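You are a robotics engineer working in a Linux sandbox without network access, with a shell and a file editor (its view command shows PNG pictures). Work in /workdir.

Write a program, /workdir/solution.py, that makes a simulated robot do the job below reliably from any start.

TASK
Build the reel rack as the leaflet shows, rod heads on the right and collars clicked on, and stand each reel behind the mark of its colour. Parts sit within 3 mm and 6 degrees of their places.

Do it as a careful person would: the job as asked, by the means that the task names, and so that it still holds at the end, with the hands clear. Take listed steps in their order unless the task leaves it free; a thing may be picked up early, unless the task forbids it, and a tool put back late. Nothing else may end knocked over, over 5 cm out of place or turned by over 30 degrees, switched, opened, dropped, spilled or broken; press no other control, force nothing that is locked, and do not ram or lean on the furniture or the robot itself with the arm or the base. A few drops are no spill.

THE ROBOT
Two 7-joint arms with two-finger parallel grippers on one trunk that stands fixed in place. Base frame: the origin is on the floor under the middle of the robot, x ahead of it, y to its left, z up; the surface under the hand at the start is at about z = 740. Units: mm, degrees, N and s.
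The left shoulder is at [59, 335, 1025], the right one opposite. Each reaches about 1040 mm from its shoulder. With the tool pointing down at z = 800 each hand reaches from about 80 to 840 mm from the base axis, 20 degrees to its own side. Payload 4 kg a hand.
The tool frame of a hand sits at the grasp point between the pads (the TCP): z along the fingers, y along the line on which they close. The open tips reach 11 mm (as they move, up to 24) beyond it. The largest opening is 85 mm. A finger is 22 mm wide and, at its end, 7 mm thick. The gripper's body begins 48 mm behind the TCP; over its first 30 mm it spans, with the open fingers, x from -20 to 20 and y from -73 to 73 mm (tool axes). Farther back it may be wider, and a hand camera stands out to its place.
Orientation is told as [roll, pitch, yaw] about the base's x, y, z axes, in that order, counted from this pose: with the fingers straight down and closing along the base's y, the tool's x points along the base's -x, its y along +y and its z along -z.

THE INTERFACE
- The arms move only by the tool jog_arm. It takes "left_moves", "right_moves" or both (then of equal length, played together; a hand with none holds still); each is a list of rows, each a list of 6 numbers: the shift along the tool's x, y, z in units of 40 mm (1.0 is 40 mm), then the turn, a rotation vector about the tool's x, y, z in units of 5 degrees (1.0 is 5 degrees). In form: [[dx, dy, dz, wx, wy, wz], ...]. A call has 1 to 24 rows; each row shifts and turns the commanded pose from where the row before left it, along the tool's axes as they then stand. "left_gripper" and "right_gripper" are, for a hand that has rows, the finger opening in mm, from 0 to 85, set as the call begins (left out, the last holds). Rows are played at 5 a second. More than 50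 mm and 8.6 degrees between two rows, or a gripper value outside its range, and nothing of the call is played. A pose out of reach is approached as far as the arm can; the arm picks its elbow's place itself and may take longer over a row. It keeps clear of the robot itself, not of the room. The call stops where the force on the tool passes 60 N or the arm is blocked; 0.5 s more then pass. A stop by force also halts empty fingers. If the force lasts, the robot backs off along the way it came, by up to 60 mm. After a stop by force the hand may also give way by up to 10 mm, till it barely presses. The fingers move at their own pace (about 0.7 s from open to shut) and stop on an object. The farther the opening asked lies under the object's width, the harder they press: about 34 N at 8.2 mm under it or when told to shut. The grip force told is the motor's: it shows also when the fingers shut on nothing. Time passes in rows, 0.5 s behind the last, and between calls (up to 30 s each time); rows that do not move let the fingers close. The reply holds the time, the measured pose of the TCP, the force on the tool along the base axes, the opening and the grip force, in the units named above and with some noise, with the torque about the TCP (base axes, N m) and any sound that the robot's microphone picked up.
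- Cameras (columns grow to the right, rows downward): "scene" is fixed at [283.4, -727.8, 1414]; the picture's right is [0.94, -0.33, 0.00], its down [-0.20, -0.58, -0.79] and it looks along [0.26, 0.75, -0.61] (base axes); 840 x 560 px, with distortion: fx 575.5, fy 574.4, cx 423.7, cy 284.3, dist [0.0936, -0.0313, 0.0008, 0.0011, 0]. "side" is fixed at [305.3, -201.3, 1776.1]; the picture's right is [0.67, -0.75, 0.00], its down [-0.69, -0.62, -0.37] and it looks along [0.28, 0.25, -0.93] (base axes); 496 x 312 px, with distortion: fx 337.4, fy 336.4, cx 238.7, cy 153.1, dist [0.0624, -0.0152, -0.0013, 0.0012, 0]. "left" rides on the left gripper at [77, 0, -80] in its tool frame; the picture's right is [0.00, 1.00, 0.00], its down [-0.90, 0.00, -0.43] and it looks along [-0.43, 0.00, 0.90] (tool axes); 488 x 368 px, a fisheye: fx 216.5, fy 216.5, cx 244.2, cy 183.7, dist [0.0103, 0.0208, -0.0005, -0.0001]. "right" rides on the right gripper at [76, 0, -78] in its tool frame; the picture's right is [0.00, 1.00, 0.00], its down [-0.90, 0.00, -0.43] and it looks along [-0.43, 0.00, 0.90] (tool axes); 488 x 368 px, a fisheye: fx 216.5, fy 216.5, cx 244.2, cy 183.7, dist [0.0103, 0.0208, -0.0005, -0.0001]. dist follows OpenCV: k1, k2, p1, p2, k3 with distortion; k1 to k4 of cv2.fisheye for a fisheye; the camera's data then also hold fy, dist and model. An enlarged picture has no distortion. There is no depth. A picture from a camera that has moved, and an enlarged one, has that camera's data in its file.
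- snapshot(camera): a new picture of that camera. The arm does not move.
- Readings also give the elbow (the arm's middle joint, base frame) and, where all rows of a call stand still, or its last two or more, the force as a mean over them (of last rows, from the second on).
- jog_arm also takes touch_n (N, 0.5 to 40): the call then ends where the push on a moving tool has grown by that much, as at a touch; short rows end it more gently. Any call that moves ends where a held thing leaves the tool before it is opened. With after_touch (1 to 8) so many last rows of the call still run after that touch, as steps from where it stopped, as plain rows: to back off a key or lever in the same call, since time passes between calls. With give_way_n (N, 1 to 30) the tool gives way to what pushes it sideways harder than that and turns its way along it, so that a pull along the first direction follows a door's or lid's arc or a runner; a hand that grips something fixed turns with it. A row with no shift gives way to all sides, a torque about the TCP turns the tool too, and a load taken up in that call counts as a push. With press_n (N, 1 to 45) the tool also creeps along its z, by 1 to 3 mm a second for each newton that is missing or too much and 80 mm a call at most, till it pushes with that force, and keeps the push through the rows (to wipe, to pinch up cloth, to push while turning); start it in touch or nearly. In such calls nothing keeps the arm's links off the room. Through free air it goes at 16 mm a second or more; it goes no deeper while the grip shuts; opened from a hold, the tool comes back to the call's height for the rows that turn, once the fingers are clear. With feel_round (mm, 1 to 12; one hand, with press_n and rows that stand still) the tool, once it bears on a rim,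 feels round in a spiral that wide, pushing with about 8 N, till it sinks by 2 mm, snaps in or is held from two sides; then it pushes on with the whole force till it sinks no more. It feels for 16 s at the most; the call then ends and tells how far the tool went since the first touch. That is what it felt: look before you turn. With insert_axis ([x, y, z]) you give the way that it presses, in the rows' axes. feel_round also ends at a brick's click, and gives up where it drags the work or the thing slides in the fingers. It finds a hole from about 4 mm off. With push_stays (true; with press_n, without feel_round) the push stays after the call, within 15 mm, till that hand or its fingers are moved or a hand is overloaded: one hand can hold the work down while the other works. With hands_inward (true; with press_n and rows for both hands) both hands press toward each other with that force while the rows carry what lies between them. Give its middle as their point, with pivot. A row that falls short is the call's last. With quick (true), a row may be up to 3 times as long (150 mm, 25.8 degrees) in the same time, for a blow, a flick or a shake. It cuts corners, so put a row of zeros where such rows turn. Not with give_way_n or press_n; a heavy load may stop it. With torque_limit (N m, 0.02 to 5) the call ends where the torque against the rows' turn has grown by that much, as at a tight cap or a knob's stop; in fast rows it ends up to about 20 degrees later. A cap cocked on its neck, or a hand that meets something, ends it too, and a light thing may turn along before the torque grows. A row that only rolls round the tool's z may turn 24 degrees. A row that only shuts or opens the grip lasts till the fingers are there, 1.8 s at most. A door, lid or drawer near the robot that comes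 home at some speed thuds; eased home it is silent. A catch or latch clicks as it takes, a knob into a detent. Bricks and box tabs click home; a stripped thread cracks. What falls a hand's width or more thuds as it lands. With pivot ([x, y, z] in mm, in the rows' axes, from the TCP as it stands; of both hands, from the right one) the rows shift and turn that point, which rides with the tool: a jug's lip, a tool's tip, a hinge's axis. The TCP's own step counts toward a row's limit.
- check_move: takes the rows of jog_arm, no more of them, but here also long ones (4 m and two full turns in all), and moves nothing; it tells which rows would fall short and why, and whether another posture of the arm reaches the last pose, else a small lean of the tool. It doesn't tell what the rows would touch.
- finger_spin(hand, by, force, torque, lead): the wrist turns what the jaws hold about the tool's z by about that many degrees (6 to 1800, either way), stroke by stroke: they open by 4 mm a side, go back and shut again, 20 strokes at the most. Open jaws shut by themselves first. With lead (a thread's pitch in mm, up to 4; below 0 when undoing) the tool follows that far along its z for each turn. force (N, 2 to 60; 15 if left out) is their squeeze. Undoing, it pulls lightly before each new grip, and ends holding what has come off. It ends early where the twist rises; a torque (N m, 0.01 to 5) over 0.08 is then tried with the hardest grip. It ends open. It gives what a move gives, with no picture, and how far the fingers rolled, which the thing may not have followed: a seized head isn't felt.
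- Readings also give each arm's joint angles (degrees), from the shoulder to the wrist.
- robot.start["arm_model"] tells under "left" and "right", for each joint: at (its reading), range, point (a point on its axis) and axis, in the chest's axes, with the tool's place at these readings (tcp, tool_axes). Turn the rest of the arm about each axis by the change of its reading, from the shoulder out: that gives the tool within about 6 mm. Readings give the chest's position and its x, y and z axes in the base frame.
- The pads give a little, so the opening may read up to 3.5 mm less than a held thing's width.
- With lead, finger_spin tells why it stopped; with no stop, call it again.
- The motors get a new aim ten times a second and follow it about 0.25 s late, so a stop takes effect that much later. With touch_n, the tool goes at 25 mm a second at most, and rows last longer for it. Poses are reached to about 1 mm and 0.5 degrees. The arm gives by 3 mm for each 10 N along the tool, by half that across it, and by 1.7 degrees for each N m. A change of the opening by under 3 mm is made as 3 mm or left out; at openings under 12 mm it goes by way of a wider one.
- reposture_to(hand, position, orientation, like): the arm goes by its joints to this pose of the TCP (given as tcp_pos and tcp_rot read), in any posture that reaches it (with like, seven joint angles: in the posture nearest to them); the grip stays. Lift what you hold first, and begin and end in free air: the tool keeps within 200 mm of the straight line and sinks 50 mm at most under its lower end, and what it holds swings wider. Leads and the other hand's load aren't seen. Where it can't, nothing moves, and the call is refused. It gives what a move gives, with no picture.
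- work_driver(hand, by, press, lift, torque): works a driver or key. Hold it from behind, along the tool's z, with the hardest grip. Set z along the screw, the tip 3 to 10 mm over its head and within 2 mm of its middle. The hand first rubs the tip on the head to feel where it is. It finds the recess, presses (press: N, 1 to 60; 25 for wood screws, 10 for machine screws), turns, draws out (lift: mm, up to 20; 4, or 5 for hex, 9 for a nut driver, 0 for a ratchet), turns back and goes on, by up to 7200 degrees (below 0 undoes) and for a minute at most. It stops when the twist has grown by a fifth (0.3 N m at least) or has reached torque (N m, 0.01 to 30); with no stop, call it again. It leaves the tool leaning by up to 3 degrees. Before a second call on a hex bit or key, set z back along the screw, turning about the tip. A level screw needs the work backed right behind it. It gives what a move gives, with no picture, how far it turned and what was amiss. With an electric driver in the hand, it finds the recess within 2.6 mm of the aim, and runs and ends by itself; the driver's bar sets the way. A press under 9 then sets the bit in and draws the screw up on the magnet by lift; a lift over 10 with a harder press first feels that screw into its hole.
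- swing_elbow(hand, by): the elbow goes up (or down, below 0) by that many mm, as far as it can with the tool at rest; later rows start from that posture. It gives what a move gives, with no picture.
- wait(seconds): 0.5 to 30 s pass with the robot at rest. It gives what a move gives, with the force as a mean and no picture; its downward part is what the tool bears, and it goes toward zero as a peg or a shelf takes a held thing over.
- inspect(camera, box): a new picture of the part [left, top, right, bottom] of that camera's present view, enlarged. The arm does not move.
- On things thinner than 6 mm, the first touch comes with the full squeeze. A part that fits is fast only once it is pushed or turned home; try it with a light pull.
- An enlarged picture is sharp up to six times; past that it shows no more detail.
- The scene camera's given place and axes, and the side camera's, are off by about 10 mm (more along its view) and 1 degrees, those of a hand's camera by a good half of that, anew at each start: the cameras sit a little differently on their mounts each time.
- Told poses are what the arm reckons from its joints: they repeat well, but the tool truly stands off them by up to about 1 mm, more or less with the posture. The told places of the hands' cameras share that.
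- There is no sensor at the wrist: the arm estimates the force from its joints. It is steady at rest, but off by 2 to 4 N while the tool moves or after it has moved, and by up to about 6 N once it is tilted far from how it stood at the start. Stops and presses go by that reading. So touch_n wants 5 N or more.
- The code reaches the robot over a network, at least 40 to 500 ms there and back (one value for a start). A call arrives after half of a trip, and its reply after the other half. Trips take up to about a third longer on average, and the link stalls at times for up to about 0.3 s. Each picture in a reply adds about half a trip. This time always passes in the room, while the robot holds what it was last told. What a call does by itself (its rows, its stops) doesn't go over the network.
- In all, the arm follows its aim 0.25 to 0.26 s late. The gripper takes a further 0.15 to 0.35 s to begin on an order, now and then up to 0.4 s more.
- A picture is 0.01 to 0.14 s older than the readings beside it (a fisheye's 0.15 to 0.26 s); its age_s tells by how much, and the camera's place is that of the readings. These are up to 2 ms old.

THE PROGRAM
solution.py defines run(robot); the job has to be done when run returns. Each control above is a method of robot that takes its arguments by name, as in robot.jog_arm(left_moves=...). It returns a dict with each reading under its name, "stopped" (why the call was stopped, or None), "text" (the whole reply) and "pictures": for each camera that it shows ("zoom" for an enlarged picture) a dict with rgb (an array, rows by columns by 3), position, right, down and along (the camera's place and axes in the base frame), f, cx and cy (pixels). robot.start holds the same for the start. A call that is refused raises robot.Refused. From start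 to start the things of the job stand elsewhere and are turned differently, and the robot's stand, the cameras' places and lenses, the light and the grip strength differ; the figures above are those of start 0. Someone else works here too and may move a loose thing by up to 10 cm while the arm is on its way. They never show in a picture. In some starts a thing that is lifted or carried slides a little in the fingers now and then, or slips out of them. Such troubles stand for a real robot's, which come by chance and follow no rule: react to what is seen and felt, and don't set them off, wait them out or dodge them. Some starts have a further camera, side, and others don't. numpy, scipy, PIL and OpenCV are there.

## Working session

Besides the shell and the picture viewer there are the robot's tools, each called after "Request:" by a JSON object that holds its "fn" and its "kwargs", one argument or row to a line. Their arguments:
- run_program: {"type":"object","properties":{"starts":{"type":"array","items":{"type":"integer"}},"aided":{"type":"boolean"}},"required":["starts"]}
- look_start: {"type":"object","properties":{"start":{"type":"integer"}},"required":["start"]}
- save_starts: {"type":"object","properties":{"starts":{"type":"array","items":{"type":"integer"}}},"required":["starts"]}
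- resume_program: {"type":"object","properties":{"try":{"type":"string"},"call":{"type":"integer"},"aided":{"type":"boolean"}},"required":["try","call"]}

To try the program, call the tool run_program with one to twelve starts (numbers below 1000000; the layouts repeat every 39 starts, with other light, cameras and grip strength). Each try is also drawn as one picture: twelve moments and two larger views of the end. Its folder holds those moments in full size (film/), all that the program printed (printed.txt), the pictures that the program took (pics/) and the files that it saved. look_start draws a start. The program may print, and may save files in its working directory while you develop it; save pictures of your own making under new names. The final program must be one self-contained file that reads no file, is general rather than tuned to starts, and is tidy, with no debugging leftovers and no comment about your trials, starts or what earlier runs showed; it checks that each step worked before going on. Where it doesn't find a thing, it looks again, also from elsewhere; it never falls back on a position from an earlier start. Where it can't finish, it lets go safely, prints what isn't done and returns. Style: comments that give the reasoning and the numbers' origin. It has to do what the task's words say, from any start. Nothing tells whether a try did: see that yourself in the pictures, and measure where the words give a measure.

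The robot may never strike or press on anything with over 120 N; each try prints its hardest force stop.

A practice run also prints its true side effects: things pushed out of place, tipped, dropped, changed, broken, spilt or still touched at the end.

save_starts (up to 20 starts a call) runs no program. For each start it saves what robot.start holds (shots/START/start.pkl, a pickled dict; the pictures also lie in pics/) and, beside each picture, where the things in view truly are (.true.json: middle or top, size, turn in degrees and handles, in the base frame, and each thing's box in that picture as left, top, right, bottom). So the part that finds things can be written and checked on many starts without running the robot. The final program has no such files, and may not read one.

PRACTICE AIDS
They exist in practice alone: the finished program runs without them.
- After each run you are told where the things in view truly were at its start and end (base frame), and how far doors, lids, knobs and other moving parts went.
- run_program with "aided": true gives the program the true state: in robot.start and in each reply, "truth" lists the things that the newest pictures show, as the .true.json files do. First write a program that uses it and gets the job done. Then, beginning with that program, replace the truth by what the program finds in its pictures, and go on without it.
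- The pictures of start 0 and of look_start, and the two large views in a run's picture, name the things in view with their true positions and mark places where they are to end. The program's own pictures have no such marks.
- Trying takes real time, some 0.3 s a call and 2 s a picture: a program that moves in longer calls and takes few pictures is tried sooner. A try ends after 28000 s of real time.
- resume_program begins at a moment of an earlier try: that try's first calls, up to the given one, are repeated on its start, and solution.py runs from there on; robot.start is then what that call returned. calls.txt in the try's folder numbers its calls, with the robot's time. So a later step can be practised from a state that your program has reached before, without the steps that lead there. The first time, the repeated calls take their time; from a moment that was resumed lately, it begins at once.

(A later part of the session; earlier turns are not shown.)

```bash
cd /workdir && cat src/40_fit.py src/50_detect.py
```

```text
# ----------------------------------------------------------------------------
# Pictures, and fitting shapes to their edges
# ----------------------------------------------------------------------------

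CLEAR_EDGE = 0.02  # a fall of tone per pixel that stands out of the grain; the table's brightness is 1
ARM_ERROR = np.array([0.6, 0.6, 0.6, 0.07, 0.07, 0.07])  # how far a tool truly stands off its told pose
EDGE_SIGMA = 1.0   # pixels; fits leave 0.25, but neighbouring samples err alike
HUES = {"red": (2, 11), "orange": (22, 9), "yellow": (44, 13), "green": (128, 30), "blue": (220, 25)}  # middle, half width


def colour_cast(rgb):
    """The table's colour in a hand camera's wide picture, whose upper middle is mostly table."""
    height, width = rgb.shape[:2]
    pixels = rgb[height // 8:height // 2, width // 4:3 * width // 4].reshape(-1, 3).astype(float)
    pixels = pixels[pixels.mean(1) > 0.5 * np.percentile(pixels.mean(1), 75)]
    return np.median(pixels / pixels.mean(1, keepdims=True), 0)


def against_table(rgb, cast):
    """The picture in units of the table's colour. The exposure changes from picture to picture;
    the table is told from the white parts by being a tenth bluer."""
    rgb = cv2.GaussianBlur(rgb.astype(np.float32), (0, 0), 0.8) / cast.astype(np.float32)
    coarse = cv2.resize(rgb, None, fx=1 / 8, fy=1 / 8, interpolation=cv2.INTER_AREA).reshape(-1, 3)
    light = coarse.mean(1)
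    table = (np.ptp(coarse, axis=1) < 0.04 * light) & (light > 0.4 * np.percentile(light, 95))
    return rgb / np.float32(np.percentile(light[table], 60) if table.mean() > 0.04 else 150.0)


def tone_of(rgb, name):
    """A picture in which the named kind of surface is higher than what lies round it."""
    red, green, blue = np.moveaxis(rgb, 2, 0)
    light = (red + green + blue) / 3
    return {"light": lambda: light, "dark": lambda: -light, "grey": lambda: -light,
            "steel": lambda: np.maximum(3 * (red - blue) / (light + 0.1), np.minimum(2 * light - 2.2, 0.3)),
            "orange": lambda: red - blue,
            "red": lambda: red - green, "yellow": lambda: (red + green) / 2 - blue,
            "green": lambda: green - red, "blue": lambda: blue - red}[name]()


def mask_of(rgb, name):
    """Where the picture shows the named kind of surface."""
    hue, saturation, value = np.moveaxis(cv2.cvtColor(rgb, cv2.COLOR_RGB2HSV), 2, 0)
    if name in HUES:
        middle, half_width = HUES[name]
        return (np.abs(wrap(hue - middle)) < half_width) & (saturation > 0.25) & (value > 0.17)
    return {"dark": value < 0.45,
            "grey": (value > 0.25) & (value < 0.88) & (saturation < 0.1),
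            "steel": (value > 0.35) & (saturation < 0.25),
            "table": (value > 0.55) & (value < 1.22) & (saturation < 0.045)}[name]


class Link:
    """A pose that a fit may change. Sigma (mm and degrees, along its own axes) tells how far
    its first value is trusted; without sigma it is fixed."""

    def __init__(self, T, sigma=None):
        self.T, self.first = T.copy(), T.copy()
        self.sigma = None if sigma is None else np.asarray(sigma, float)


class Body:
    """A shape whose pose is the product of a chain of links."""

    def __init__(self, shape, *chain):
        self.shape, self.chain = shape, chain

    @property
    def T(self):
        T = np.eye(4)
        for link in self.chain:
            T = T @ link.T
        return T

    @property
    def points(self):
        return apply(self.T, self.shape.skin)

    @property
    def middle(self):
        return apply(self.T, (self.shape.skin.min(0) + self.shape.skin.max(0)) / 2)

    def motions(self, points):
        """For each free link, how the points move per mm and degree of it."""
        T = np.eye(4)
        for link in self.chain:
            T = T @ link.T
            if link.sigma is not None:
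                axes = np.broadcast_to(T[:3, :3].T, (len(points), 3, 3))
                swing = np.cross(axes, (points - T[:3, 3])[:, None]) * np.pi / 180
                yield link, np.concatenate([axes, swing], 1)


class View(Body):
    """An enlarged picture (a pinhole camera: x right, y down, z ahead) and what hides parts of it."""

    def __init__(self, picture, cast, chain, hands):
        super().__init__(None, *chain)
        self.rgb = against_table(picture["rgb"], cast)
        self.f, self.centre = picture["f"], np.array([picture["cx"], picture["cy"]])
        self.size = np.array(self.rgb.shape[1::-1])
        self.hands, self.screens = list(hands), list(hands)
        self.tone = functools.cache(functools.partial(tone_of, self.rgb))
        self.mask = functools.cache(functools.partial(mask_of, self.rgb))

    def loosened(self, sigma):
        """A copy whose place a fit may change by about sigma."""
        view = copy.copy(self)
        view.chain = Link(self.chain[0].T, sigma), *self.chain[1:]
        return view

    def project(self, points):
        p = apply(inv(self.T), points)
        return self.centre + self.f * p[..., :2] / np.maximum(p[..., 2:], 1e-3)

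    def covers(self, pixels, margin=0.0):
        return ((pixels >= margin) & (pixels <= self.size - 1 - margin)).all(-1)

    def hidden(self, points, of):
        """Which points of a body's outline don't show: behind something, or before its own kind."""
        hidden, eye = np.zeros(len(points), bool), self.T[:3, 3]
        for body in self.screens:
            if body is not of:
                back = inv(body.T)
                ends = eye + 3 * (points - eye) if body.shape is of.shape else points
                hidden |= body.shape.hides(apply(back, ends), apply(back, eye), 0.7)
        return hidden

    def silhouette(self, bodies, margin):
        """A mask of the bodies, grown by the margin."""
        mask = np.zeros(self.size[::-1], np.uint8)
        for body in bodies:
            for _, corners in body.shape.solids:
                corners = (apply(body.T, corners)[:, None] + margin * np.r_[np.eye(3), -np.eye(3)]).reshape(-1, 3)
                corners = corners[apply(inv(self.T), corners)[:, 2] > 10]
                if len(corners):
                    cv2.fillConvexPoly(mask, cv2.convexHull(self.project(corners).astype(np.int32)), 1)
        return mask

    def mapped(self, image, first, counts, cell):
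        """The image's values on a level grid: so many cells along x and y, from the place of the first."""
        lens = np.array([[self.f, 0, self.centre[0] - 0.5], [0, self.f, self.centre[1] - 0.5], [0, 0, 1]])
        to_picture = lens @ inv(self.T)[:3] @ np.array([[*cell * Y, 0], [*cell * X, 0], [*first, 1]]).T
        return cv2.warpPerspective(image.astype(np.float32), to_picture, (int(counts[1]), int(counts[0])),
                                   flags=cv2.INTER_LINEAR | cv2.WARP_INVERSE_MAP)


def sample(image, pixels):
    """Bilinear values at pixels[..., (column, row)]. Pixel centres lie at half numbers."""
    flat = np.asarray(pixels, float).reshape(-1, 2) - 0.5
    values = ndimage.map_coordinates(image, flat.T[::-1], order=1, mode="nearest")
    return values.reshape(np.shape(pixels)[:-1])


def visible_edges(view, body):
    """Places, picture positions, outward picture normals and tones of the edge samples in view."""
    shape, T = body.shape, body.T
    s, eye = shape.samples, apply(inv(T), view.T[:3, 3])
    seen = shape.facing(eye)
    seen[seen] = ~shape.hides(s[seen, :3], eye, -0.15)
    seen[seen] = ~view.hidden(apply(T, s[seen, :3]), body)
    s, tones = s[seen], shape.tones[seen]
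    points = apply(T, s[:, :3])
    pixels = view.project(points)
    along = view.project(apply(T, s[:, :3] + 0.1 * s[:, 3:6])) - pixels
    out = view.project(apply(T, s[:, :3] + 0.1 * s[:, 6:9])) - pixels
    normals = unit(along[:, ::-1] * [1, -1])
    normals *= np.sign((normals * out).sum(1))[:, None]
    keep = view.covers(pixels, 4)
    return points[keep], pixels[keep], normals[keep], tones[keep]


def match_edges(view, body, reach):
    """Looks for each visible edge within reach (mm) across it. Gives the samples' places, the
    rates (pixels per mm) at which they cross their edge, the misses (pixels), how clear each
    edge is (0 to 1), and the pixels per mm there."""
    points, pixels, normals, tones = visible_edges(view, body)
    p = apply(inv(view.T), points)
    scale = view.f / p[:, 2]
    rates = np.c_[normals, -(normals * p[:, :2]).sum(1) / p[:, 2]] * scale[:, None] @ view.T[:3, :3].T
    span = np.maximum(reach * scale, 2.5)[:, None]
    steps = np.arange(-np.ceil(span.max(initial=3)) - 2, np.ceil(span.max(initial=3)) + 2.1, 0.5)
    spots = pixels[:, None] + steps[:, None] * normals[:, None]
    profile = np.zeros((len(points), len(steps)))
    for name in set(tones):
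        mine = tones == name
        for side in (-1.5, 0, 1.5):  # three parallel profiles average the grain away
            profile[mine] += sample(view.tone(name), spots[mine] + side * normals[mine, None, ::-1] * [1, -1]) / 3
    fall = -ndimage.gaussian_filter1d(profile, 1.5, axis=1, order=1, mode="nearest") * 2
    fall = np.where(tones[:, None] == "grey", np.abs(fall), fall)  # grey lies before black as well as white
    peaks = (fall >= np.roll(fall, 1, 1)) & (fall > np.roll(fall, -1, 1)) & (np.abs(steps) <= span)
    merit = np.where(peaks, fall * (1 - 0.6 * (steps / span) ** 2), 0)
    rows, best = np.arange(len(points)), merit.argmax(1).clip(1, len(steps) - 2)
    before, top, after = (fall[rows, best + k] for k in (-1, 0, 1))
    misses = steps[best] + 0.25 * (before - after) / np.minimum(before - 2 * top + after, -1e-9)
    clear = np.where(merit.max(1, initial=0) > 0, np.clip(top / CLEAR_EDGE - 0.25, 0, 1), 0)
    return points, rates, np.where(clear > 0, misses, 0), clear, scale


def fit(pairs, reaches=(6, 4, 2.5, 1.5, 1, 0.6)):
    """Moves all free links of the (view, body) pairs till the bodies' edges lie on the pictures'.
    Gives, for each pair, the share of its visible edge samples that were found in place."""
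    links = list({id(link): link for pair in pairs for body in pair for link in body.chain
                  if link.sigma is not None}.values())
    index = {id(link): slice(6 * i, 6 * i + 6) for i, link in enumerate(links)}
    stiffness = np.concatenate([link.sigma for link in links]) ** -2.0
    for reach in reaches:
        rows = []
        for view, body in pairs:
            points, rates, misses, clear, scale = match_edges(view, body, reach)
            J = np.zeros((len(points), 6 * len(links)))
            for sign, mover in ((1, body), (-1, view)):
                for link, motion in mover.motions(points):
                    J[:, index[id(link)]] += sign * np.einsum("nij,nj->ni", motion, rates)
            rows.append((J, misses, clear, np.maximum(reach * scale, 2.5)))
        J, misses, clear, span = (np.concatenate(part) for part in zip(*rows))
        drift = np.concatenate([twist(inv(link.first) @ link.T) for link in links])
        step = np.zeros(len(drift))
        for width in (1.0, 0.6, 0.4, 0.3):  # ever narrower Cauchy weights shed the false matches
            weights = clear / (1 + ((misses - J @ step) / (0.6 * width * span)) ** 2) ** 2 / EDGE_SIGMA ** 2
            step = np.linalg.solve(J.T * weights @ J + np.diag(stiffness), J.T @ (weights * misses) - stiffness * drift)
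        for link in links:
            link.T = link.T @ from_twist(step[index[id(link)]])
    return [agreement(view, body) for view, body in pairs]


def agreement(view, body, tolerance=0.5):
    """The share of the body's visible edge samples with a clear edge within the tolerance (mm) or 1.5 pixels."""
    _, _, misses, clear, scale = match_edges(view, body, 2 * tolerance)
    found = (clear > 0.2) & (np.abs(misses) < np.maximum(tolerance * scale, 1.5))
    return found.sum() / max(len(found), 12)


# ----------------------------------------------------------------------------
# Finding parts on the table
# ----------------------------------------------------------------------------

# For each kind: a point that shows its colour from any side, and the tones to look for.
LOOKS = {"base": ((BAYS[0], MARK_Y, PLATE_TOP), COLOURS), "divider": ((0, 0, 31), ("dark",)),
         "rod": ((-10, 0, 0), ("orange", "steel")), "collar": ((0, 0, 0), ("orange",)), "guide": ((0, 0, 10), ("grey",)),
         **{colour: ((9.2, 0, 50), (colour,)) for colour in COLOURS}}


class Lie:
    """One way in which a part can lie: turned so, with its lowest point so high above the table. It looks the
    same after a yaw of 'period', and has to be turned over 'steps' times before it can go into the rack."""

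    def __init__(self, kind, axes=np.eye(3), height=0.0, period=360, steps=0):
        self.kind, self.period, self.steps = kind, period, steps
        self.T = pose(Z * (height - (SHAPES[kind].skin @ axes[2]).min()), axes)
        self.anchor, self.tones = apply(self.T, LOOKS[kind][0]), LOOKS[kind][1]

    def propped(self):
        """The ways in which it can lie much like this on or against something."""
        tilts = [np.eye(3)] + [turn(turn(Z, yaw) @ X, 22) for yaw in range(0, 360, 60)]
        return [Lie(self.kind, tilt @ self.T[:3, :3], height, 360, self.steps) for tilt in tilts for height in (0, 18)]


# How parts lie on the bare table, in the order of their steps.
LIES = {
    "base": [Lie("base", height=3)],
    "divider": [Lie("divider", period=180), Lie("divider", turn(X, 90), steps=1), Lie("divider", turn(Y, 90), steps=2)],
    "rod": [Lie("rod", turn(Y, 1.45))],  # on its head and its tip
    "collar": [Lie("collar", period=180), Lie("collar", turn(Y, 90), period=60, steps=1)],
    "guide": [Lie("guide", period=180), Lie("guide", turn(X, 90), steps=1)],
    **{colour: [Lie(colour), Lie(colour, turn(Y, -90), steps=1)] for colour in COLOURS}}

# How they are laid out at first: the rods on a rest, and the reels in a tote.
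AS_DELIVERED = {**{kind: lies[0] for kind, lies in LIES.items()}, "rod": Lie("rod", height=ROD_REST_Z - HEAD_RADIUS),
                **{colour: Lie(colour, height=TOTE_FLOOR) for colour in COLOURS}}

ON_TABLE = [10, 10, 0.4, 0.1, 0.1, 8]  # the freedom of a part whose lie is known
FALLEN = [10, 10, 10, 10, 10, 10]
WORK_AREA = np.array([[270, -620], [900, 620]])  # the table within the arms' reach

# The share of its outline that a part shows at least, in wide and in close pictures. Steel is faint.
FAR_MERIT = {"base": 0.55, "divider": 0.55, "rod": 0.3, "collar": 0.6, "guide": 0.65, **dict.fromkeys(COLOURS, 0.45)}
CLOSE_MERIT = {"base": 0.6, "divider": 0.55, "rod": 0.4, "collar": 0.7, "guide": 0.65, **dict.fromkeys(COLOURS, 0.5)}


class Part(Body):
    """A part that rests on the table: the first link is its place and yaw, the second how it lies."""

    def __init__(self, lie, T, sigma=ON_TABLE):
        super().__init__(SHAPES[lie.kind], Link(T, sigma), Link(lie.T))
        self.kind, self.lie, self.merit = lie.kind, lie, 0.0

    def rest_at(self, T):
        self.chain[0].first = self.chain[0].T = level((*T[:2, 3], TABLE), heading(T[:3, 0]))

    def as_it_lies(self):
        """The same part, with its tilt and height made its lie."""
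        lie = Lie(self.kind, self.T[:3, :3], self.points[:, 2].min() - TABLE, 360, self.lie.steps)
        part = Part(lie, self.T @ inv(lie.T))
        part.merit = self.merit
        return part


def guesses(view, lie, area, count):
    """The likeliest places of a part that lies so. Its outline is tried at every yaw on every spot of
    its colour, in a map of the picture at the anchor's height with cells of 1 mm."""
    shape, eye, height = SHAPES[lie.kind], view.T[:3, 3], TABLE + lie.anchor[2]
    wanted = np.isin(shape.tones, lie.tones)
    extent = np.linalg.norm(apply(lie.T, shape.samples[wanted, :3]) - lie.anchor, axis=1).max()
    yaws = np.arange(0, lie.period, min(15.0, np.degrees(4 / extent)))  # the far end moves by 4 mm a step
    poses = np.array([level((0, 0, 0), yaw) @ pose(-lie.anchor) @ lie.T for yaw in yaws])
    rim, area = int(extent + 60), np.asarray(area, int)
    corner = area[0] - rim
    cells = (*corner, height), area[1] + rim - corner, 1
    masks, tones = (np.array([cv2.GaussianBlur(view.mapped(image(tone), *cells), (0, 0), 1.0) for tone in lie.tones])
                    for image in (view.mask, view.tone))
    masks *= 1 - view.mapped(view.silhouette([body for body in view.screens if body.shape is not SHAPES["base"]], 2.0), *cells)
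    layer = np.array([lie.tones.index(tone) if tone in lie.tones else 0 for tone in shape.tones])
    seeds = np.argwhere(masks[0, rim:-rim:3, rim:-rim:3] > 0.2) * 3 + rim
    tiles, found = seeds // 48 @ [1000, 1], []
    for tile in np.unique(tiles):  # within a tile, the outline looks much the same
        spots = seeds[tiles == tile]
        near_eye = eye - (*corner + spots.mean(0), height)
        seen = shape.facing(np.einsum("nij,ni->nj", poses[:, :3, :3], near_eye - poses[:, :3, 3])) & wanted
        evenly = (np.arange(40) / 40 * seen.sum(1)[:, None]).astype(int)
        chosen = np.take_along_axis(np.argsort(~seen, 1, kind="stable"), evenly, 1)
        s = shape.samples[chosen]
        rays = [np.einsum("nij,nkj->nki", poses[:, :3, :3], s[..., :3] + 0.1 * way) + poses[:, None, :3, 3] - near_eye
                for way in (0, s[..., 3:6], s[..., 6:9])]
        at, along, out = (near_eye[:2] - ray[..., :2] * near_eye[2] / np.minimum(ray[..., 2:], -1) for ray in rays)
        normals = unit((along - at)[..., ::-1] * [1, -1])
        normals *= np.sign((normals * (out - at)).sum(-1))[..., None]
        stride = [masks.shape[2], 1]
        inner, outer = ((spots @ stride)[:, None, None] + layer[chosen] * masks[0].size
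                        + np.round(at + offset * normals).clip(-rim, rim - 1).astype(int) @ stride for offset in (-1.5, 2.5))
        contrast = np.clip((tones.take(inner) - tones.take(outer)) / 0.15, -0.3, 1)
        score = (masks.take(inner) * (0.3 + contrast)).mean(2)
        found += [(row.max(), *spot, yaws[row.argmax()]) for row, spot in zip(score, spots)]
    places, taken = [], []
    for score, i, j, yaw in sorted(found, reverse=True)[:40 * count]:
        if len(places) < count and score > 0.3 and all(np.hypot(i - k, j - m) > 10 for k, m in taken):
            taken.append((i, j))
            places.append(level([*corner + (i, j), TABLE], yaw) @ pose([*-lie.anchor[:2], 0]))
    return places


def in_sight(view, body):
    """The share of the body's outline that is in the picture and not hidden."""
    facing = body.shape.facing(apply(inv(body.T), view.T[:3, 3]))
    points = apply(body.T, body.shape.samples[facing, :3])
    return np.mean(view.covers(view.project(points), 4) & ~view.hidden(points, body))


def gleaming(view, rod):
    """The share of the shaft in view that is a bright streak between darker flanks. Without it, any orange knob
    passes for a rod's head, and the grain for its faint outline."""
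    axis = apply(rod.T, np.outer(np.arange(10, ROD_LENGTH - 10, 4), X))
    axis = axis[view.covers(view.project(axis), 4) & ~view.hidden(axis, rod)]
    across = unit(np.cross(rod.T[:3, 0], view.T[:3, 3] - rod.T[:3, 3]))
    light = sample(view.tone("light"), view.project(axis + np.arange(-6, 6.1, 0.5)[:, None, None] * across))
    return np.sum((light[6:-6] - np.maximum(light[:-12], light[12:])).max(0) > 0.03) / max(len(axis), 10)


def refine(part, views, reaches=(4, 3, 2, 1.2, 0.8)):
    """Fits the part to the pictures that show it, which may disagree by a few mm. Its merit is the share of its
    outline that was found, where a picture that shows less than two thirds of it counts for less."""
    shares = np.array([in_sight(view, part) for view in views])
    views, shares = [view for view, share in zip(views, shares) if share > 0.3], shares[shares > 0.3]
    if len(views) > 1:
        views = [view.loosened(2 * ARM_ERROR) for view in views]
    agreements = fit([(view, part) for view in views], reaches) if views else []
    if part.kind == "rod":
        agreements = [found * gleaming(view, part) for found, view in zip(agreements, views)]
    part.merit = np.dot(agreements, shares) / max(shares.sum(), 0.67)
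    return part


def find(lies, views, area, count, earlier, turns=(0,)):
    """The parts that the pictures show in these lies, best first. Each guess is fitted from the given turns.
    In doubt, a part still lies as it did earlier."""
    kept = [refine(Part(part.lie, part.chain[0].T), views) for part in earlier]
    found = [refine(Part(lie, T @ level((0, 0, 0), yaw)), views)
             for view in views for lie in lies for T in guesses(view, lie, area, count) for yaw in turns]
    return distinct(kept + found, kept)


def find_base(views, area):
    """The base in the picture that shows it best, while the cameras' places are still unknown, most of all in depth."""
    lie = AS_DELIVERED["base"]
    starts = [(view, shifted(T, depth * unit(apply(T, (0, MARK_Y, PLATE_TOP)) - view.T[:3, 3])))
              for view in views for T in guesses(view, lie, area, 2) for depth in (-12, 0, 12)]
    found = [refine(Part(lie, T, [10, 10, 10, 0.7, 0.7, 8]), [view], (8, 6, 4, 3, 2, 1.2, 0.8)) for view, T in starts]
    return max((base for base in found if base.merit > FAR_MERIT["base"]), key=lambda base: base.merit, default=None)


def find_fallen(kind, views, area):
    """The parts of a kind that close pictures from two sides show, however they lie, best first."""
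    tried = [refine(Part(lie, T, FALLEN), [view], (8, 5, 3, 1.5))
             for view in views for stable in LIES[kind] for lie in stable.propped() for T in guesses(view, lie, area, 2)]
    likely = sorted(tried, key=lambda part: -part.merit)[:20]
    return distinct(refine(part, views, (9, 6, 4, 2.5, 1.5, 0.8)).as_it_lies() for part in likely)


def distinct(parts, favoured=()):
    """The parts that don't stand in the place of a better one, best first."""
    kept = []
    for part in sorted(parts, key=lambda part: -part.merit - 0.06 * (part in favoured)):
        if not any(overlap(part, other) for other in kept):
            kept.append(part)
    return kept


def overlap(a, b, margin=0.0):
    """Whether one body reaches into the other, grown by the margin."""
    return any(p.shape.contains(apply(inv(p.T) @ q.T, q.shape.skin), margin).any() for p, q in ((a, b), (b, a)))


def seam_depth(view, T):
    """How much darker than the face round it a close picture shows the seam of a collar at T, on its clearest face."""
    corners, eye = ring(0, COLLAR_RADIUS, n=6), apply(inv(T), view.T[:3, 3])
    faces = np.array([np.linspace(a, b, 20)[4:-4] for a, b in zip(corners, np.roll(corners, -1, 0))
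                      if unit(a + b) @ unit(eye * [0, 1, 1]) > 0.4])
    lines = faces + np.outer(COLLAR_SEAM + np.linspace(-1.5, 1.5, 31), X)[:, None, None]
    light = sample(view.tone("light"), view.project(apply(T, lines))).mean(2)
    return (((light[:-10] + light[10:]) / 2 - light[5:-5]) / light.mean(0)).max()


def locate_shaft(views, T):
    """The pose of a rod that is held near T, and how clearly the worse picture shows it. Steel has a faint outline,
    but a strong gleam where it mirrors the ceiling. In the pads the rod can sink or tip, and hardly swerve."""
    along, up = T[:3, 0], unit(Z - T[2, 0] * T[:3, 0])
    ways, shares = np.array([np.cross(up, along), up]), np.linspace(0.3, 0.95, 26)[:, None]
    lights = [np.where(view.silhouette(view.screens, 0.0), 1.0, view.tone("light")) for view in views]
    best = np.zeros(4)  # the head's and the tip's shift, each to the side and upward
    for spans, counts in (((0, 10, 5, 30), (1, 7, 15, 87)), ((3, 4, 1.4, 1.4), (7, 9, 9, 9)), ((1, 1, 0.4, 0.4), (5, 5, 7, 7))):
        trials = best + grid(*(np.linspace(-span, span, n) for span, n in zip(spans, counts))).reshape(-1, 4)
        head, tip = T[:3, 3] + trials[:, :2] @ ways, T[:3, 3] + ROD_LENGTH * along + trials[:, 2:] @ ways
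        axes, scores = head[:, None] + shares * (tip - head)[:, None], []
        for view, light in zip(views, lights):
            across = unit(np.cross(along, view.T[:3, 3] - T[:3, 3]))
            gleam = ROD_RADIUS * unit(np.cross(across, along) + up) @ across
            comb = ((gleam, 1), (gleam - 2, -0.5), (gleam + 2, -0.5), (-4.6, 1), (-3.4, -1), (3.4, -1), (4.6, 1))
            scores.append(sum(weight * sample(light, view.project(axes + offset * across)).mean(1) for offset, weight in comb))
        winner = np.argmax(sum(scores) - 0.001 * (trials[:, :2] ** 2).sum(1))  # in doubt, the head has stayed
        best = trials[winner]
    swing = Rotation.align_vectors(tip[winner] - head[winner], along)[0].as_matrix()
    return pose(head[winner], swing @ T[:3, :3]), min(score[winner] for score in scores)
```

```bash
cd /workdir && cat src/55_table.py src/60_hand.py src/65_plan.py
```

```text
# ----------------------------------------------------------------------------
# What else stands on the table
# ----------------------------------------------------------------------------

MAP_CORNER, MAP_SIZE, MAP_CELL = np.array([200, -720]), np.array([840, 1440]), 4
LOW_CLUTTER = 30.0   # the tote and the rods' rest are no higher
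LEAFLET_SLOPE = 2.3  # the leaflets lean back by 25 degrees or more


class Survey:
    """What some wide pictures show of the table."""

    def __init__(self, views):
        self.views = views
        self.cells = grid(*(np.arange(0, size, MAP_CELL) + low + MAP_CELL / 2
                            for low, size in zip(MAP_CORNER, MAP_SIZE)), [TABLE])[:, :, 0]
        bare = self.highest(lambda view: view.mask("table") * (1 - view.silhouette(view.hands, 2.0))) > 0.9
        patches, _ = ndimage.label(ndimage.binary_opening(bare, np.ones((2, 2))))
        self.bare = patches == np.bincount(patches[patches > 0], minlength=1).argmax()

    def highest(self, image_of):
        """For each cell, the highest value that the views' images have there."""
        return np.max([view.mapped(image_of(view), self.cells[0, 0], self.cells.shape, MAP_CELL) for view in self.views], 0)

    def parts(self, lies, count, earlier, known):
        """The best parts in these lies. Drawings on a leaflet lie far from bare table, the tote's walls
        close to a reel, and a rod's head looks like a collar."""
        depth, parts = ndimage.distance_transform_edt(~self.bare) * MAP_CELL, []
        for part in find(lies, self.views, WORK_AREA, count + 5, earlier):
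            cell = ((part.middle[:2] - MAP_CORNER) // MAP_CELL).astype(int).clip(0, np.array(depth.shape) - 1)
            if (part.merit > FAR_MERIT[part.kind] and (part.kind in COLOURS or depth[tuple(cell)] < 40)
                    and not any(overlap(part, other, 6 if other.kind in COLOURS + ("rod",) else -2) for other in known)):
                parts.append(part)
        return parts[:count + 8 * (lies[0].kind == "collar")]  # another kit's pulleys may pass for collars

    def clutter(self, parts):
        """A height map of what is neither bare table nor a part: low at its rim, rising inward like a leaflet."""
        behind_part = self.highest(lambda view: view.silhouette(parts, 4.0)) > 0
        shown = self.highest(lambda view: 1 - view.silhouette(parts + view.hands, 4.0)) > 0.99
        clutter = ndimage.binary_opening(~self.bare & (shown | ~behind_part), np.ones((2, 2)))
        tall = clutter & (self.cells[..., 0] > WORK_AREA[0, 0] + 100)
        for part in parts:
            if part.kind in COLOURS:
                tall &= np.linalg.norm(self.cells[..., :2] - part.middle[:2], axis=-1) > 70  # the tote
        rise = LEAFLET_SLOPE * MAP_CELL * ndimage.distance_transform_edt(tall)
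        top = TABLE + clutter * np.maximum(LOW_CLUTTER, np.minimum(rise, 300))
        return top.repeat(MAP_CELL, 0).repeat(MAP_CELL, 1).astype(np.float32)


class Relief:
    """The height of the clutter and of some bodies, in cells of 1 mm, widened by a margin."""

    def __init__(self, clutter, bodies, margin):
        top = np.zeros_like(clutter)
        solids = [apply(body.T, corners) for body in bodies for _, corners in body.shape.solids]
        for corners in sorted(solids, key=lambda corners: corners[:, 2].max()):
            outline = ((corners[:, :2] - MAP_CORNER - 0.5)[:, ::-1] * 16).astype(np.int32)
            cv2.fillConvexPoly(top, cv2.convexHull(outline), corners[:, 2].max(), shift=4)
        self.top = cv2.dilate(np.maximum(top, clutter), np.ones((2 * margin + 1,) * 2, np.uint8))

    def clearance(self, points):
        """For each set of points, how far the lowest is above what lies under it."""
        cells = (points[..., :2] - MAP_CORNER).astype(int).clip(0, MAP_SIZE - 1)
        return (points[..., 2] - self.top[cells[..., 0], cells[..., 1]]).min(-1)


# ----------------------------------------------------------------------------
# Moving the hands and taking pictures
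# ----------------------------------------------------------------------------

ROW_SHIFT, ROW_TURN, MAX_ROWS = 40.0, 5.0, 24  # the units and the limit of jog_arm's rows
FAST, CARRY, SLOW = 45.0, 16.0, 5.0            # mm a row: empty, loaded, and near things
TURN_STEP = 8.0                                # degrees a row; 8.6 are allowed
UPPER_ARM, FOREARM, WRIST_BEHIND_TCP = 421.0, 314.0, 310.0  # from the arm's model
WRIST_REACH = 712.0                            # keeps off the stretched arm
WRIST_LEAST_X = 171.0                          # ahead of the shoulder: keeps the wrist off the trunk
SEAM = 25.0                                    # how far to keep from the ends of the last joint's turn


class Setback(Exception):
    """A step did not go as planned and has to be looked at again."""


def camera_pose(picture):
    axes = np.column_stack([picture[key] for key in ("right", "down", "along")])
    return pose(picture["position"], Rotation.from_matrix(axes).as_matrix())


def lean_and_yaw(T):
    """A tool's axes as a yaw of the upright tool, followed by a lean (a rotation vector)."""
    lean = Rotation.align_vectors(T[:3, 2], -Z)[0]
    return lean.as_rotvec(degrees=True), heading(-lean.inv().apply(T[:3, 0]))


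class Hand:
    sigma = None  # as a link in a chain, a hand is where its readings say

    def __init__(self, rig, name):
        self.rig, self.name = rig, name
        self.side = 1 if name == "left" else -1
        self.offset = np.zeros(3)  # how far the tool truly stands off its told place
        start = rig.reading
        self.shoulder = np.add(start["chest position"], start["arm_model"][name]["point"][1])
        self.lens = start["pictures"][name]
        self.cast = colour_cast(self.lens["rgb"])
        self.told_mount = inv(self.T) @ camera_pose(self.lens)
        self.mount = Link(self.told_mount)
        self.aim = self.T  # the commanded pose: rows count from it, and the robot doesn't tell it

    def read(self, key):
        return np.array(self.rig.reading[f"{self.name}_{key}"], float)

    @property
    def T(self):
        return pose(self.read("tcp_pos") + self.offset, Rotation.from_euler("xyz", self.read("tcp_rot"), True).as_matrix() @ POINT_DOWN)

    @property
    def gap(self):
        return float(self.read("finger_gap"))

    @property
    def pinching(self):
        return bool(self.gap > 3 and self.read("grasp_force") > 5)

    def to_wrist(self, T):
        return T[:3, 3] - WRIST_BEHIND_TCP * T[:3, 2] - self.shoulder

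    def stretch(self, T):
        return np.linalg.norm(self.to_wrist(T))

    def winding(self, T):
        """The tool's yaw from the arm's own direction. With the elbow up, the last joint's range
        covers 5 to 355 degrees of it: the camera can't be swung through the shoulder's side."""
        return (lean_and_yaw(T)[1] - heading(T[:3, 3] - self.shoulder)) % 360

    def can_take(self, T, slack=0):
        """Whether the arm takes the pose with its elbow up, its limits widened by the slack (mm and degrees).
        Far leaned, the wrist has to stay bent downward."""
        line, stretch, lean = self.to_wrist(T), self.stretch(T), angle_between(T[:3, 2], -Z)
        if max(stretch - WRIST_REACH, WRIST_LEAST_X - line[0], lean - 56, abs(self.winding(T) - 180) - 180 + SEAM) > slack:
            return False
        if lean < 36 + slack:
            return True
        dip = np.degrees(np.arccos((stretch ** 2 + FOREARM ** 2 - UPPER_ARM ** 2) / (2 * stretch * FOREARM)))
        forearm = turn(np.cross(Z, line), dip) @ line
        return np.cross(forearm, T[:3, 2]) @ np.cross(Z, line) > 0 and 25 < angle_between(forearm, T[:3, 2]) < 105

    def within_reach(self, T, pivot):
        """T leaned about the pivot, wrist toward the shoulder, just as far as the reach needs."""
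        axis = np.cross(Z, self.shoulder - pivot)
        for angle in range(0, 46, 3):
            leaned = pose(pivot, turn(axis, angle)) @ pose(-np.asarray(pivot)) @ T
            if self.stretch(leaned) <= WRIST_REACH:
                break
        return leaned

    def path(self, goals, step, rows=1):
        """One pose a row through the goals, so many rows to each at least, the wrist turning the way its range allows."""
        poses, here = [], self.aim
        by_joint = 180 - self.side * self.read("joint angles")[6]
        winding = by_joint + wrap(self.winding(here) - by_joint)
        for goal in goals:
            (lean0, yaw0), (lean1, yaw1) = lean_and_yaw(here), lean_and_yaw(goal)
            swing = wrap(heading(goal[:3, 3] - self.shoulder) - heading(here[:3, 3] - self.shoulder))
            spin = wrap(yaw1 - yaw0)
            if abs(spin) > 5 or abs(swing) > 5:
                spin = self.winding(goal) - winding + swing
            winding += spin - swing
            shift = goal[:3, 3] - here[:3, 3]
            angle = np.hypot(spin, np.linalg.norm(lean1 - lean0)) * 1.04
            n = int(max(rows, np.ceil(np.linalg.norm(shift) / step), np.ceil(angle / min(TURN_STEP, step))))
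            if len(poses) > 1 and step > 2 * SLOW:
                poses.append(here)  # a still row, so that the lagging arm doesn't cut the corner
            for s in np.arange(1, n + 1) / n:
                lean = Rotation.from_rotvec(lean0 + s * (lean1 - lean0), degrees=True).as_matrix()
                poses.append(pose(here[:3, 3] + s * shift, lean @ turn(Z, yaw0 + s * spin) @ POINT_DOWN))
            here = goal
        return poses

    def move(self, *goals, step=FAST, grip=None, rest=0, **options):
        """Goes through the goals and rests for so many rows. Tells whether a touch ended the move."""
        poses = self.path(goals, step)
        poses += [poses[-1] if poses else self.aim] * rest
        return self.rig.play({self: poses}, {self: grip}, **options)

    def set_grip(self, gap):
        self.move(grip=gap, rest=1)  # a lone still row lasts till the fingers are there

    def raise_elbow(self):
        """Each turn of the wrist leaves the elbow farther to one side, in the end in the other arm's way."""
        if abs(unit(np.cross(Z, self.to_wrist(self.T))) @ (self.read("elbow") - self.shoulder)) > 70:
            self.rig.call("swing_elbow", hand=self.name, by=200)
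            self.resync()

    def resync(self, share=1.0):
        """Takes the measured pose for the commanded one; the joints' friction makes it only so good."""
        self.aim = self.aim @ from_twist(share * twist(inv(self.aim) @ self.T))

    def settle(self, goal, point=(0, 0, 0), tolerance=0.35):
        """Goes to the goal, and makes up for friction till a point in the tool's axes is close to it."""
        self.move(goal, step=2 * SLOW, rest=1)
        for _ in range(3):
            if np.linalg.norm(apply(self.T, point) - apply(goal, point), axis=-1).max() < tolerance:
                break
            self.resync(0.7)
            self.move(goal, rest=1)

    def body(self, T=None, gap=None):
        return Body(make_hand(round(self.gap if gap is None else gap)), Link(self.T if T is None else T))

    def photograph(self, points, margin=10.0):
        """An enlarged picture of these points and the margin round them."""
        seen = apply(inv(self.T @ self.mount.T), points).reshape(-1, 3)
        seen = seen[:, None] + margin * np.array([X, -X, Y, -Y])
        flat = (seen[..., :2] / np.maximum(seen[..., 2:], 1.0)).reshape(-1, 2).clip(-1.3, 1.3)
        corners = grid(*np.c_[flat.min(0), flat.max(0)])
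        lens = self.lens
        K = np.array([[lens["f"], 0, lens["cx"]], [0, lens["fy"], lens["cy"]], [0, 0, 1]])
        pixels = cv2.fisheye.distortPoints(corners, K, np.asarray(lens["dist"], float))
        # inspect gives the square round the box's undistorted corners, so the inner box is enough.
        low = np.array([pixels[0, :, 0].max(), pixels[:, 0, 1].max()])
        high = np.array([pixels[1, :, 0].min(), pixels[:, 1, 1].min()])
        size = np.array(lens["rgb"].shape[1::-1])
        low = np.clip(low, 0, size - 30)
        high = np.clip(high, low + 30, size)
        picture = self.rig.call("inspect", camera=self.name, box=[int(v) for v in (*low, *np.ceil(high))])["pictures"]["zoom"]
        tool = Link(shifted(camera_pose(picture) @ inv(self.told_mount), self.offset))
        fingers = make_hand(round(self.gap) - 3 * self.pinching, camera=False)  # the pads mirror what they hold
        return View(picture, self.cast, [tool, self.mount], [Body(fingers, tool), self.rig.other(self).body()])


class Rig:
    """Both hands and the robot's latest reading."""

    def __init__(self, robot):
        self.robot, self.reading = robot, robot.start
        self.hands = self.left, self.right = Hand(self, "left"), Hand(self, "right")

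    def other(self, hand):
        return self.right if hand is self.left else self.left

    def call(self, control, **arguments):
        try:
            reply = getattr(self.robot, control)(**arguments)
        except self.robot.Refused as refusal:
            raise Setback(f"{control} was refused: {refusal}") from refusal
        if "left_tcp_pos" in reply:
            self.reading = reply
        return reply

    def play(self, paths, grips=None, pressing=False, **options):
        """Plays the hands' paths together. Tells whether a touch ended them; any other stop is a setback."""
        count = max(len(poses) for poses in paths.values())
        paths = {hand: [hand.aim] + poses + [(poses or [hand.aim])[-1]] * (count - len(poses))
                 for hand, poses in paths.items()}
        for first in range(0, count, MAX_ROWS):
            arguments = dict(options)
            for hand, poses in paths.items():
                part = poses[first:first + MAX_ROWS + 1]
                steps = np.array([twist(inv(a) @ b) for a, b in zip(part, part[1:])])
                arguments[f"{hand.name}_moves"] = (steps / np.repeat([ROW_SHIFT, ROW_TURN], 3)).round(5).tolist()
                if grips and grips.get(hand) is not None:
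                    arguments[f"{hand.name}_gripper"] = float(np.clip(grips[hand], 0, 85))
                hand.aim = part[-1]
            stopped = self.call("jog_arm", **arguments)["stopped"]
            if stopped:
                touched = "feel_round" in options or "touch_n" in options and "as much as was asked" in stopped
                for hand, poses in paths.items():
                    hand.aim = nearest_on(poses[first:first + MAX_ROWS + 1], hand.T) if touched else hand.T
                if touched:
                    return True
                raise Setback(stopped)
        for hand in paths:
            shift, angle = apart(hand.aim, hand.T)
            if not pressing:
                hand.resync(1.0 if shift > 2.5 or angle > 1.0 else 0.3)
                if shift > 12 or angle > 5:
                    raise Setback(f"the {hand.name} hand fell {shift:.0f} mm and {angle:.0f} degrees short")
        return False

    def move_both(self, left, right, step=FAST, grips=None, rest=0, **options):
        paths = {self.left: self.left.path(left, step), self.right: self.right.path(right, step)}
        longest = max(paths.values(), key=len)
        longest += longest[-1:] * rest
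        return self.play(paths, grips, **options)


def nearest_on(poses, T):
    """The pose on a path that lies nearest to T: after a touch, the commanded pose is there."""
    best = []
    for a, b in zip(poses, poses[1:]):
        way = b[:3, 3] - a[:3, 3]
        s = np.clip((T[:3, 3] - a[:3, 3]) @ way / max(way @ way, 1e-9), 0, 1)
        best.append(a @ from_twist(s * twist(inv(a) @ b)))
    return min(best, key=lambda P: np.linalg.norm(P[:3, 3] - T[:3, 3]))


# ----------------------------------------------------------------------------
# Where parts go, and how they are held
# ----------------------------------------------------------------------------

HOVER = 105.0  # this far back from a grasp, the hand's camera has the part in the middle of its view
REEL_Z = ROD_Z + np.sqrt((REEL_RADIUS + ROD_RADIUS) ** 2 - HOLE_Y ** 2)  # a reel rests on both rods
ROUND = ("rod", "collar") + COLOURS  # their turn about their own x doesn't matter


def twins(kind, T):
    """The poses in which a part looks the same as at T."""
    return [T] if kind in ("base", "rod") else [T, T @ pose(axes=turn(X if kind == "collar" else Z, 180))]


class Seat:
    """A part's place in the rack's axes. It goes in along 'way', from 'standoff' mm before the place, with the
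    hand's camera on the side 'camera'. 'eyes' are the directions from which the free hand watches, and 'leads'
    the part's points that have to hit their holes. With 'lanes', it comes from so far behind the rack."""

    def __init__(self, name, kind, hand, T, way, standoff, camera, eyes, leads=((0, 0, 0),), lanes=()):
        self.name, self.kind, self.hand, self.T = name, kind, hand, T
        self.way, self.standoff, self.camera, self.eyes, self.leads, self.lanes = way, standoff, camera, eyes, leads, lanes

    def holds(self, T):
        """Whether a part at T, in the rack's axes, sits within the task's 3 mm and 6 degrees."""
        if self.kind in ROUND:
            angle = min(angle_between(P[:3, 0], T[:3, 0]) for P in twins(self.kind, self.T))
        else:
            angle = min(apart(P, T)[1] for P in twins(self.kind, self.T))
        return apart(self.T, T)[0] < 3 and angle < 6


LANES = (125, 112, 95)  # the longer the better, as far as the arm reaches
ROD_SIDES = (("back", HOLE_Y), ("front", -HOLE_Y))
SEATS = (  # in the leaflet's order
    [Seat(f"divider {i + 1}", "divider", "left", pose((x, 0, SLOT_FLOOR)), -Z, 38, Y, [(0.85, 0, 1)],
          [(0, -52, 0), (0, 52, 0)], LANES) for i, x in enumerate(SLOTS)]
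    + [Seat(f"{side} rod", "rod", "right", level((WALL_OUTSIDE, y, ROD_Z + 1), 180), -X, ROD_LENGTH + 14, X,
            [(-0.45, -0.8, 0.85), (-0.45, 0.15, 1)], [(ROD_LENGTH, 0, 0)]) for side, y in ROD_SIDES]
    + [Seat(f"{side} collar", "collar", "left", pose((-WALL_OUTSIDE - COLLAR_LENGTH / 2, y, ROD_Z - 0.5)), X, 24, -X,
            [(0.7, 0, 1)]) for side, y in ROD_SIDES]
    + [Seat("tape guide", "guide", "left", pose((0, PEG_Y, PLATE_TOP)), -Z, 26, -Y, [(0.85, -0.3, 0.9)],
            [(-73, 0, 0), (73, 0, 0)])]
    + [Seat(f"{colour} reel", colour, "left", pose((x, 0, REEL_Z)), -Z, 62, Y, [(0.85, 0, 1)], lanes=LANES)
       for colour, x in zip(COLOURS, BAYS)])


class Fitted(Body):
    """A part in its seat: it goes wherever the rack goes."""

    def __init__(self, seat, rack):
        super().__init__(SHAPES[seat.kind], rack.chain[0], Link(seat.T))
        self.seat, self.kind = seat, seat.kind


class Grip:
    """A way to pinch a part, in its own axes: the pads close along 'across' on 'width' mm, from 'opening'. The tips
    go 'bite' mm beyond 'point', or up to 'spare' less where they would meet the table or the part's own 'floor'.
    The hand may lean by up to 'lean' about the closing line, and roll by up to 'roll' across it.
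    With 'ahead', the camera is on the other side."""

    def __init__(self, across, point, width, opening, bite, spare=4.5, floor=-np.inf, lean=30, roll=0, ahead=None):
        self.across, self.point, self.width, self.opening = across, point, width, opening
        self.bite, self.spare, self.floor, self.ahead = bite, spare, floor, ahead
        self.tilts = list(itertools.product(range(-lean, lean + 1, 6), range(-roll, roll + 1, 6)))

    def tools(self, T):
        """The tool's poses on a part at T."""
        across = T[:3, :3] @ self.across
        if abs(across[2]) > 0.71:
            return
        down, tip = unit(across * across[2] - Z), finger_tip(self.width)
        corners = box([-11, 11], np.array([-1, 1]) * (self.opening / 2 + 7), [tip])
        for y, (lean, roll) in itertools.product((across, -across), self.tilts):
            axes = np.c_[np.cross(y, down), y, down] @ turn(Y, lean) @ turn(X, roll)
            tool = pose(apply(T, self.point) + (self.bite - tip) * axes[:, 2], axes)
            lack = max(0, TABLE + 1.4 - apply(tool, corners)[:, 2].min(), self.floor - apply(inv(T) @ tool, corners)[:, 2].min())
            if lack < -self.spare * axes[2, 2] and (self.ahead is None or axes[:, 0] @ T[:3, :3] @ self.ahead < 0):
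                yield backed_off(tool, lack / -axes[2, 2])


# The grips with which a part can go into the rack.
GRIPS = {
    # The fingers go into the second and fourth slot, over the base's centre of weight.
    "base": [Grip(X, (0, -13, PLATE_TOP), 60.2, 66, 5.5, 2.5, floor=SLOT_FLOOR + 1.5)],
    "divider": [Grip(X, (0, y, 51), 12, opening, 10) for opening in (19, 16) for y in (0, -10, 10)],
    # The pads stay 2 mm behind the head's face and 3.5 mm behind the collar's, which have to meet the wall.
    "rod": [Grip(Y, (-13, 0, 0), 2 * HEAD_RADIUS, 28, 7, 3.5, lean=0, roll=30, ahead=X)],
    "collar": [Grip(Y, (-6.2, 0, 0), 2 * COLLAR_RADIUS, 28, 7.2, 3, lean=12, ahead=X)],
    # By its middle tooth: there is no room for a finger between the guide and the dividers.
    "guide": [Grip(X, (0, 0, 16), TOOTH, 23, 3.6, 3, floor=12.3)],
    **{colour: [Grip(X, (0, 0, 0), REEL_WIDTH, 28, 28 - REEL_RADIUS)] for colour in COLOURS}}

# Further grips, to bring a part nearer or to turn it over: leaned one way to take it, the other way to lay it down.
OTHER_GRIPS = {
    "divider": [Grip(Z, (0, 0, 31), DIVIDER_HEIGHT, 72, 4.5, 11, lean=48)]
               + [Grip(X, (0, y, 38), 12, 21, 8, lean=54) for y in (-30, 30)],
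    "rod": [Grip(Y, (-8, 0, 0), 2 * HEAD_RADIUS, 28, 7, 3.5, lean=18, roll=24)],
    "collar": [Grip(Y, (0, 0, 0), 2 * COLLAR_RADIUS, 27, 7.2, 12, lean=54, roll=12),
               Grip(X, (0, 0, 0), COLLAR_LENGTH, 24, 7.2, 6, roll=6)],
    "guide": [Grip(Y, (0, 0, 10), 14.2, 23, 6), Grip(X, (0, 0, 16), TOOTH, 23, 3.6, 11, floor=4, lean=48)]}


class Load(Body):
    """A part in a hand, which is the first link of its chain. The second is its slide between the pads."""
    SLIDE = [5, 0.8, 5, 0.7, 6, 0.7]

    def __init__(self, hand, part, grip, tool):
        pinch = pose((0, 0, finger_tip(grip.width) - 8))
        super().__init__(part.shape, hand, Link(pinch, self.SLIDE), Link(inv(tool @ pinch) @ part.T))
        self.hand, self.part, self.kind, self.grip, self.grasp = hand, part, part.kind, grip, tool

    @property
    def in_hand(self):
        return self.chain[1].T @ self.chain[2].T

    @property
    def sag(self):
        """How far the part can slide and swing down before it leaves the fingers."""
        return 8.0 if self.kind in ("base", "collar") else 22.0

    def search(self, views):
        """Fits the slide to the pictures: from where it was and, while that fits badly, from farther off."""
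        (_, slide, grasp), before, trials = self.chain, self.chain[1].T, []
        pairs, size = [(view.loosened(None), self) for view in views], 0.4 if self.kind == "collar" else 1
        if self.kind == "collar":  # pinched across its corners, it may roll onto its flats
            grasp.T = grasp.first @ pose(axes=turn(X, 30 * (self.hand.gap < COLLAR_RADIUS + COLLAR_FLAT)))
        for swing, x, z in itertools.product((0, -15, 15, -30, 30, -45, 45), (0, -12, 12), (0, 10, -10)):
            slide.T = before @ from_twist(size * np.array([x, 0, z, 0, swing, 0]))
            trials.append((np.mean(fit(pairs, np.maximum(size * np.array([9, 9, 6, 4, 2.5, 1.5, 1]), 1))), slide.T))
            if trials[-1][0] > 0.7:
                break
        slide.T = max(trials, key=lambda trial: trial[0])[1]

    def seen_at(self, T):
        self.chain[1].T = inv(self.hand.T) @ T @ inv(self.chain[2].T)

    def tools_for(self, T):
        """The tool's poses that put the part at T; a round one is turned about its axis till the tool is most upright."""
        tool, roll = inv(self.in_hand), self.kind in ROUND and abs(T[2, 0]) < 0.5
        return [P @ pose(axes=turn(X, roll * (heading(-P[2, 1:3]) - heading(tool[1:3, 2])))) @ tool for P in twins(self.kind, T)]


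def backed_off(T, distance):
    return T @ pose((0, 0, -distance))
```

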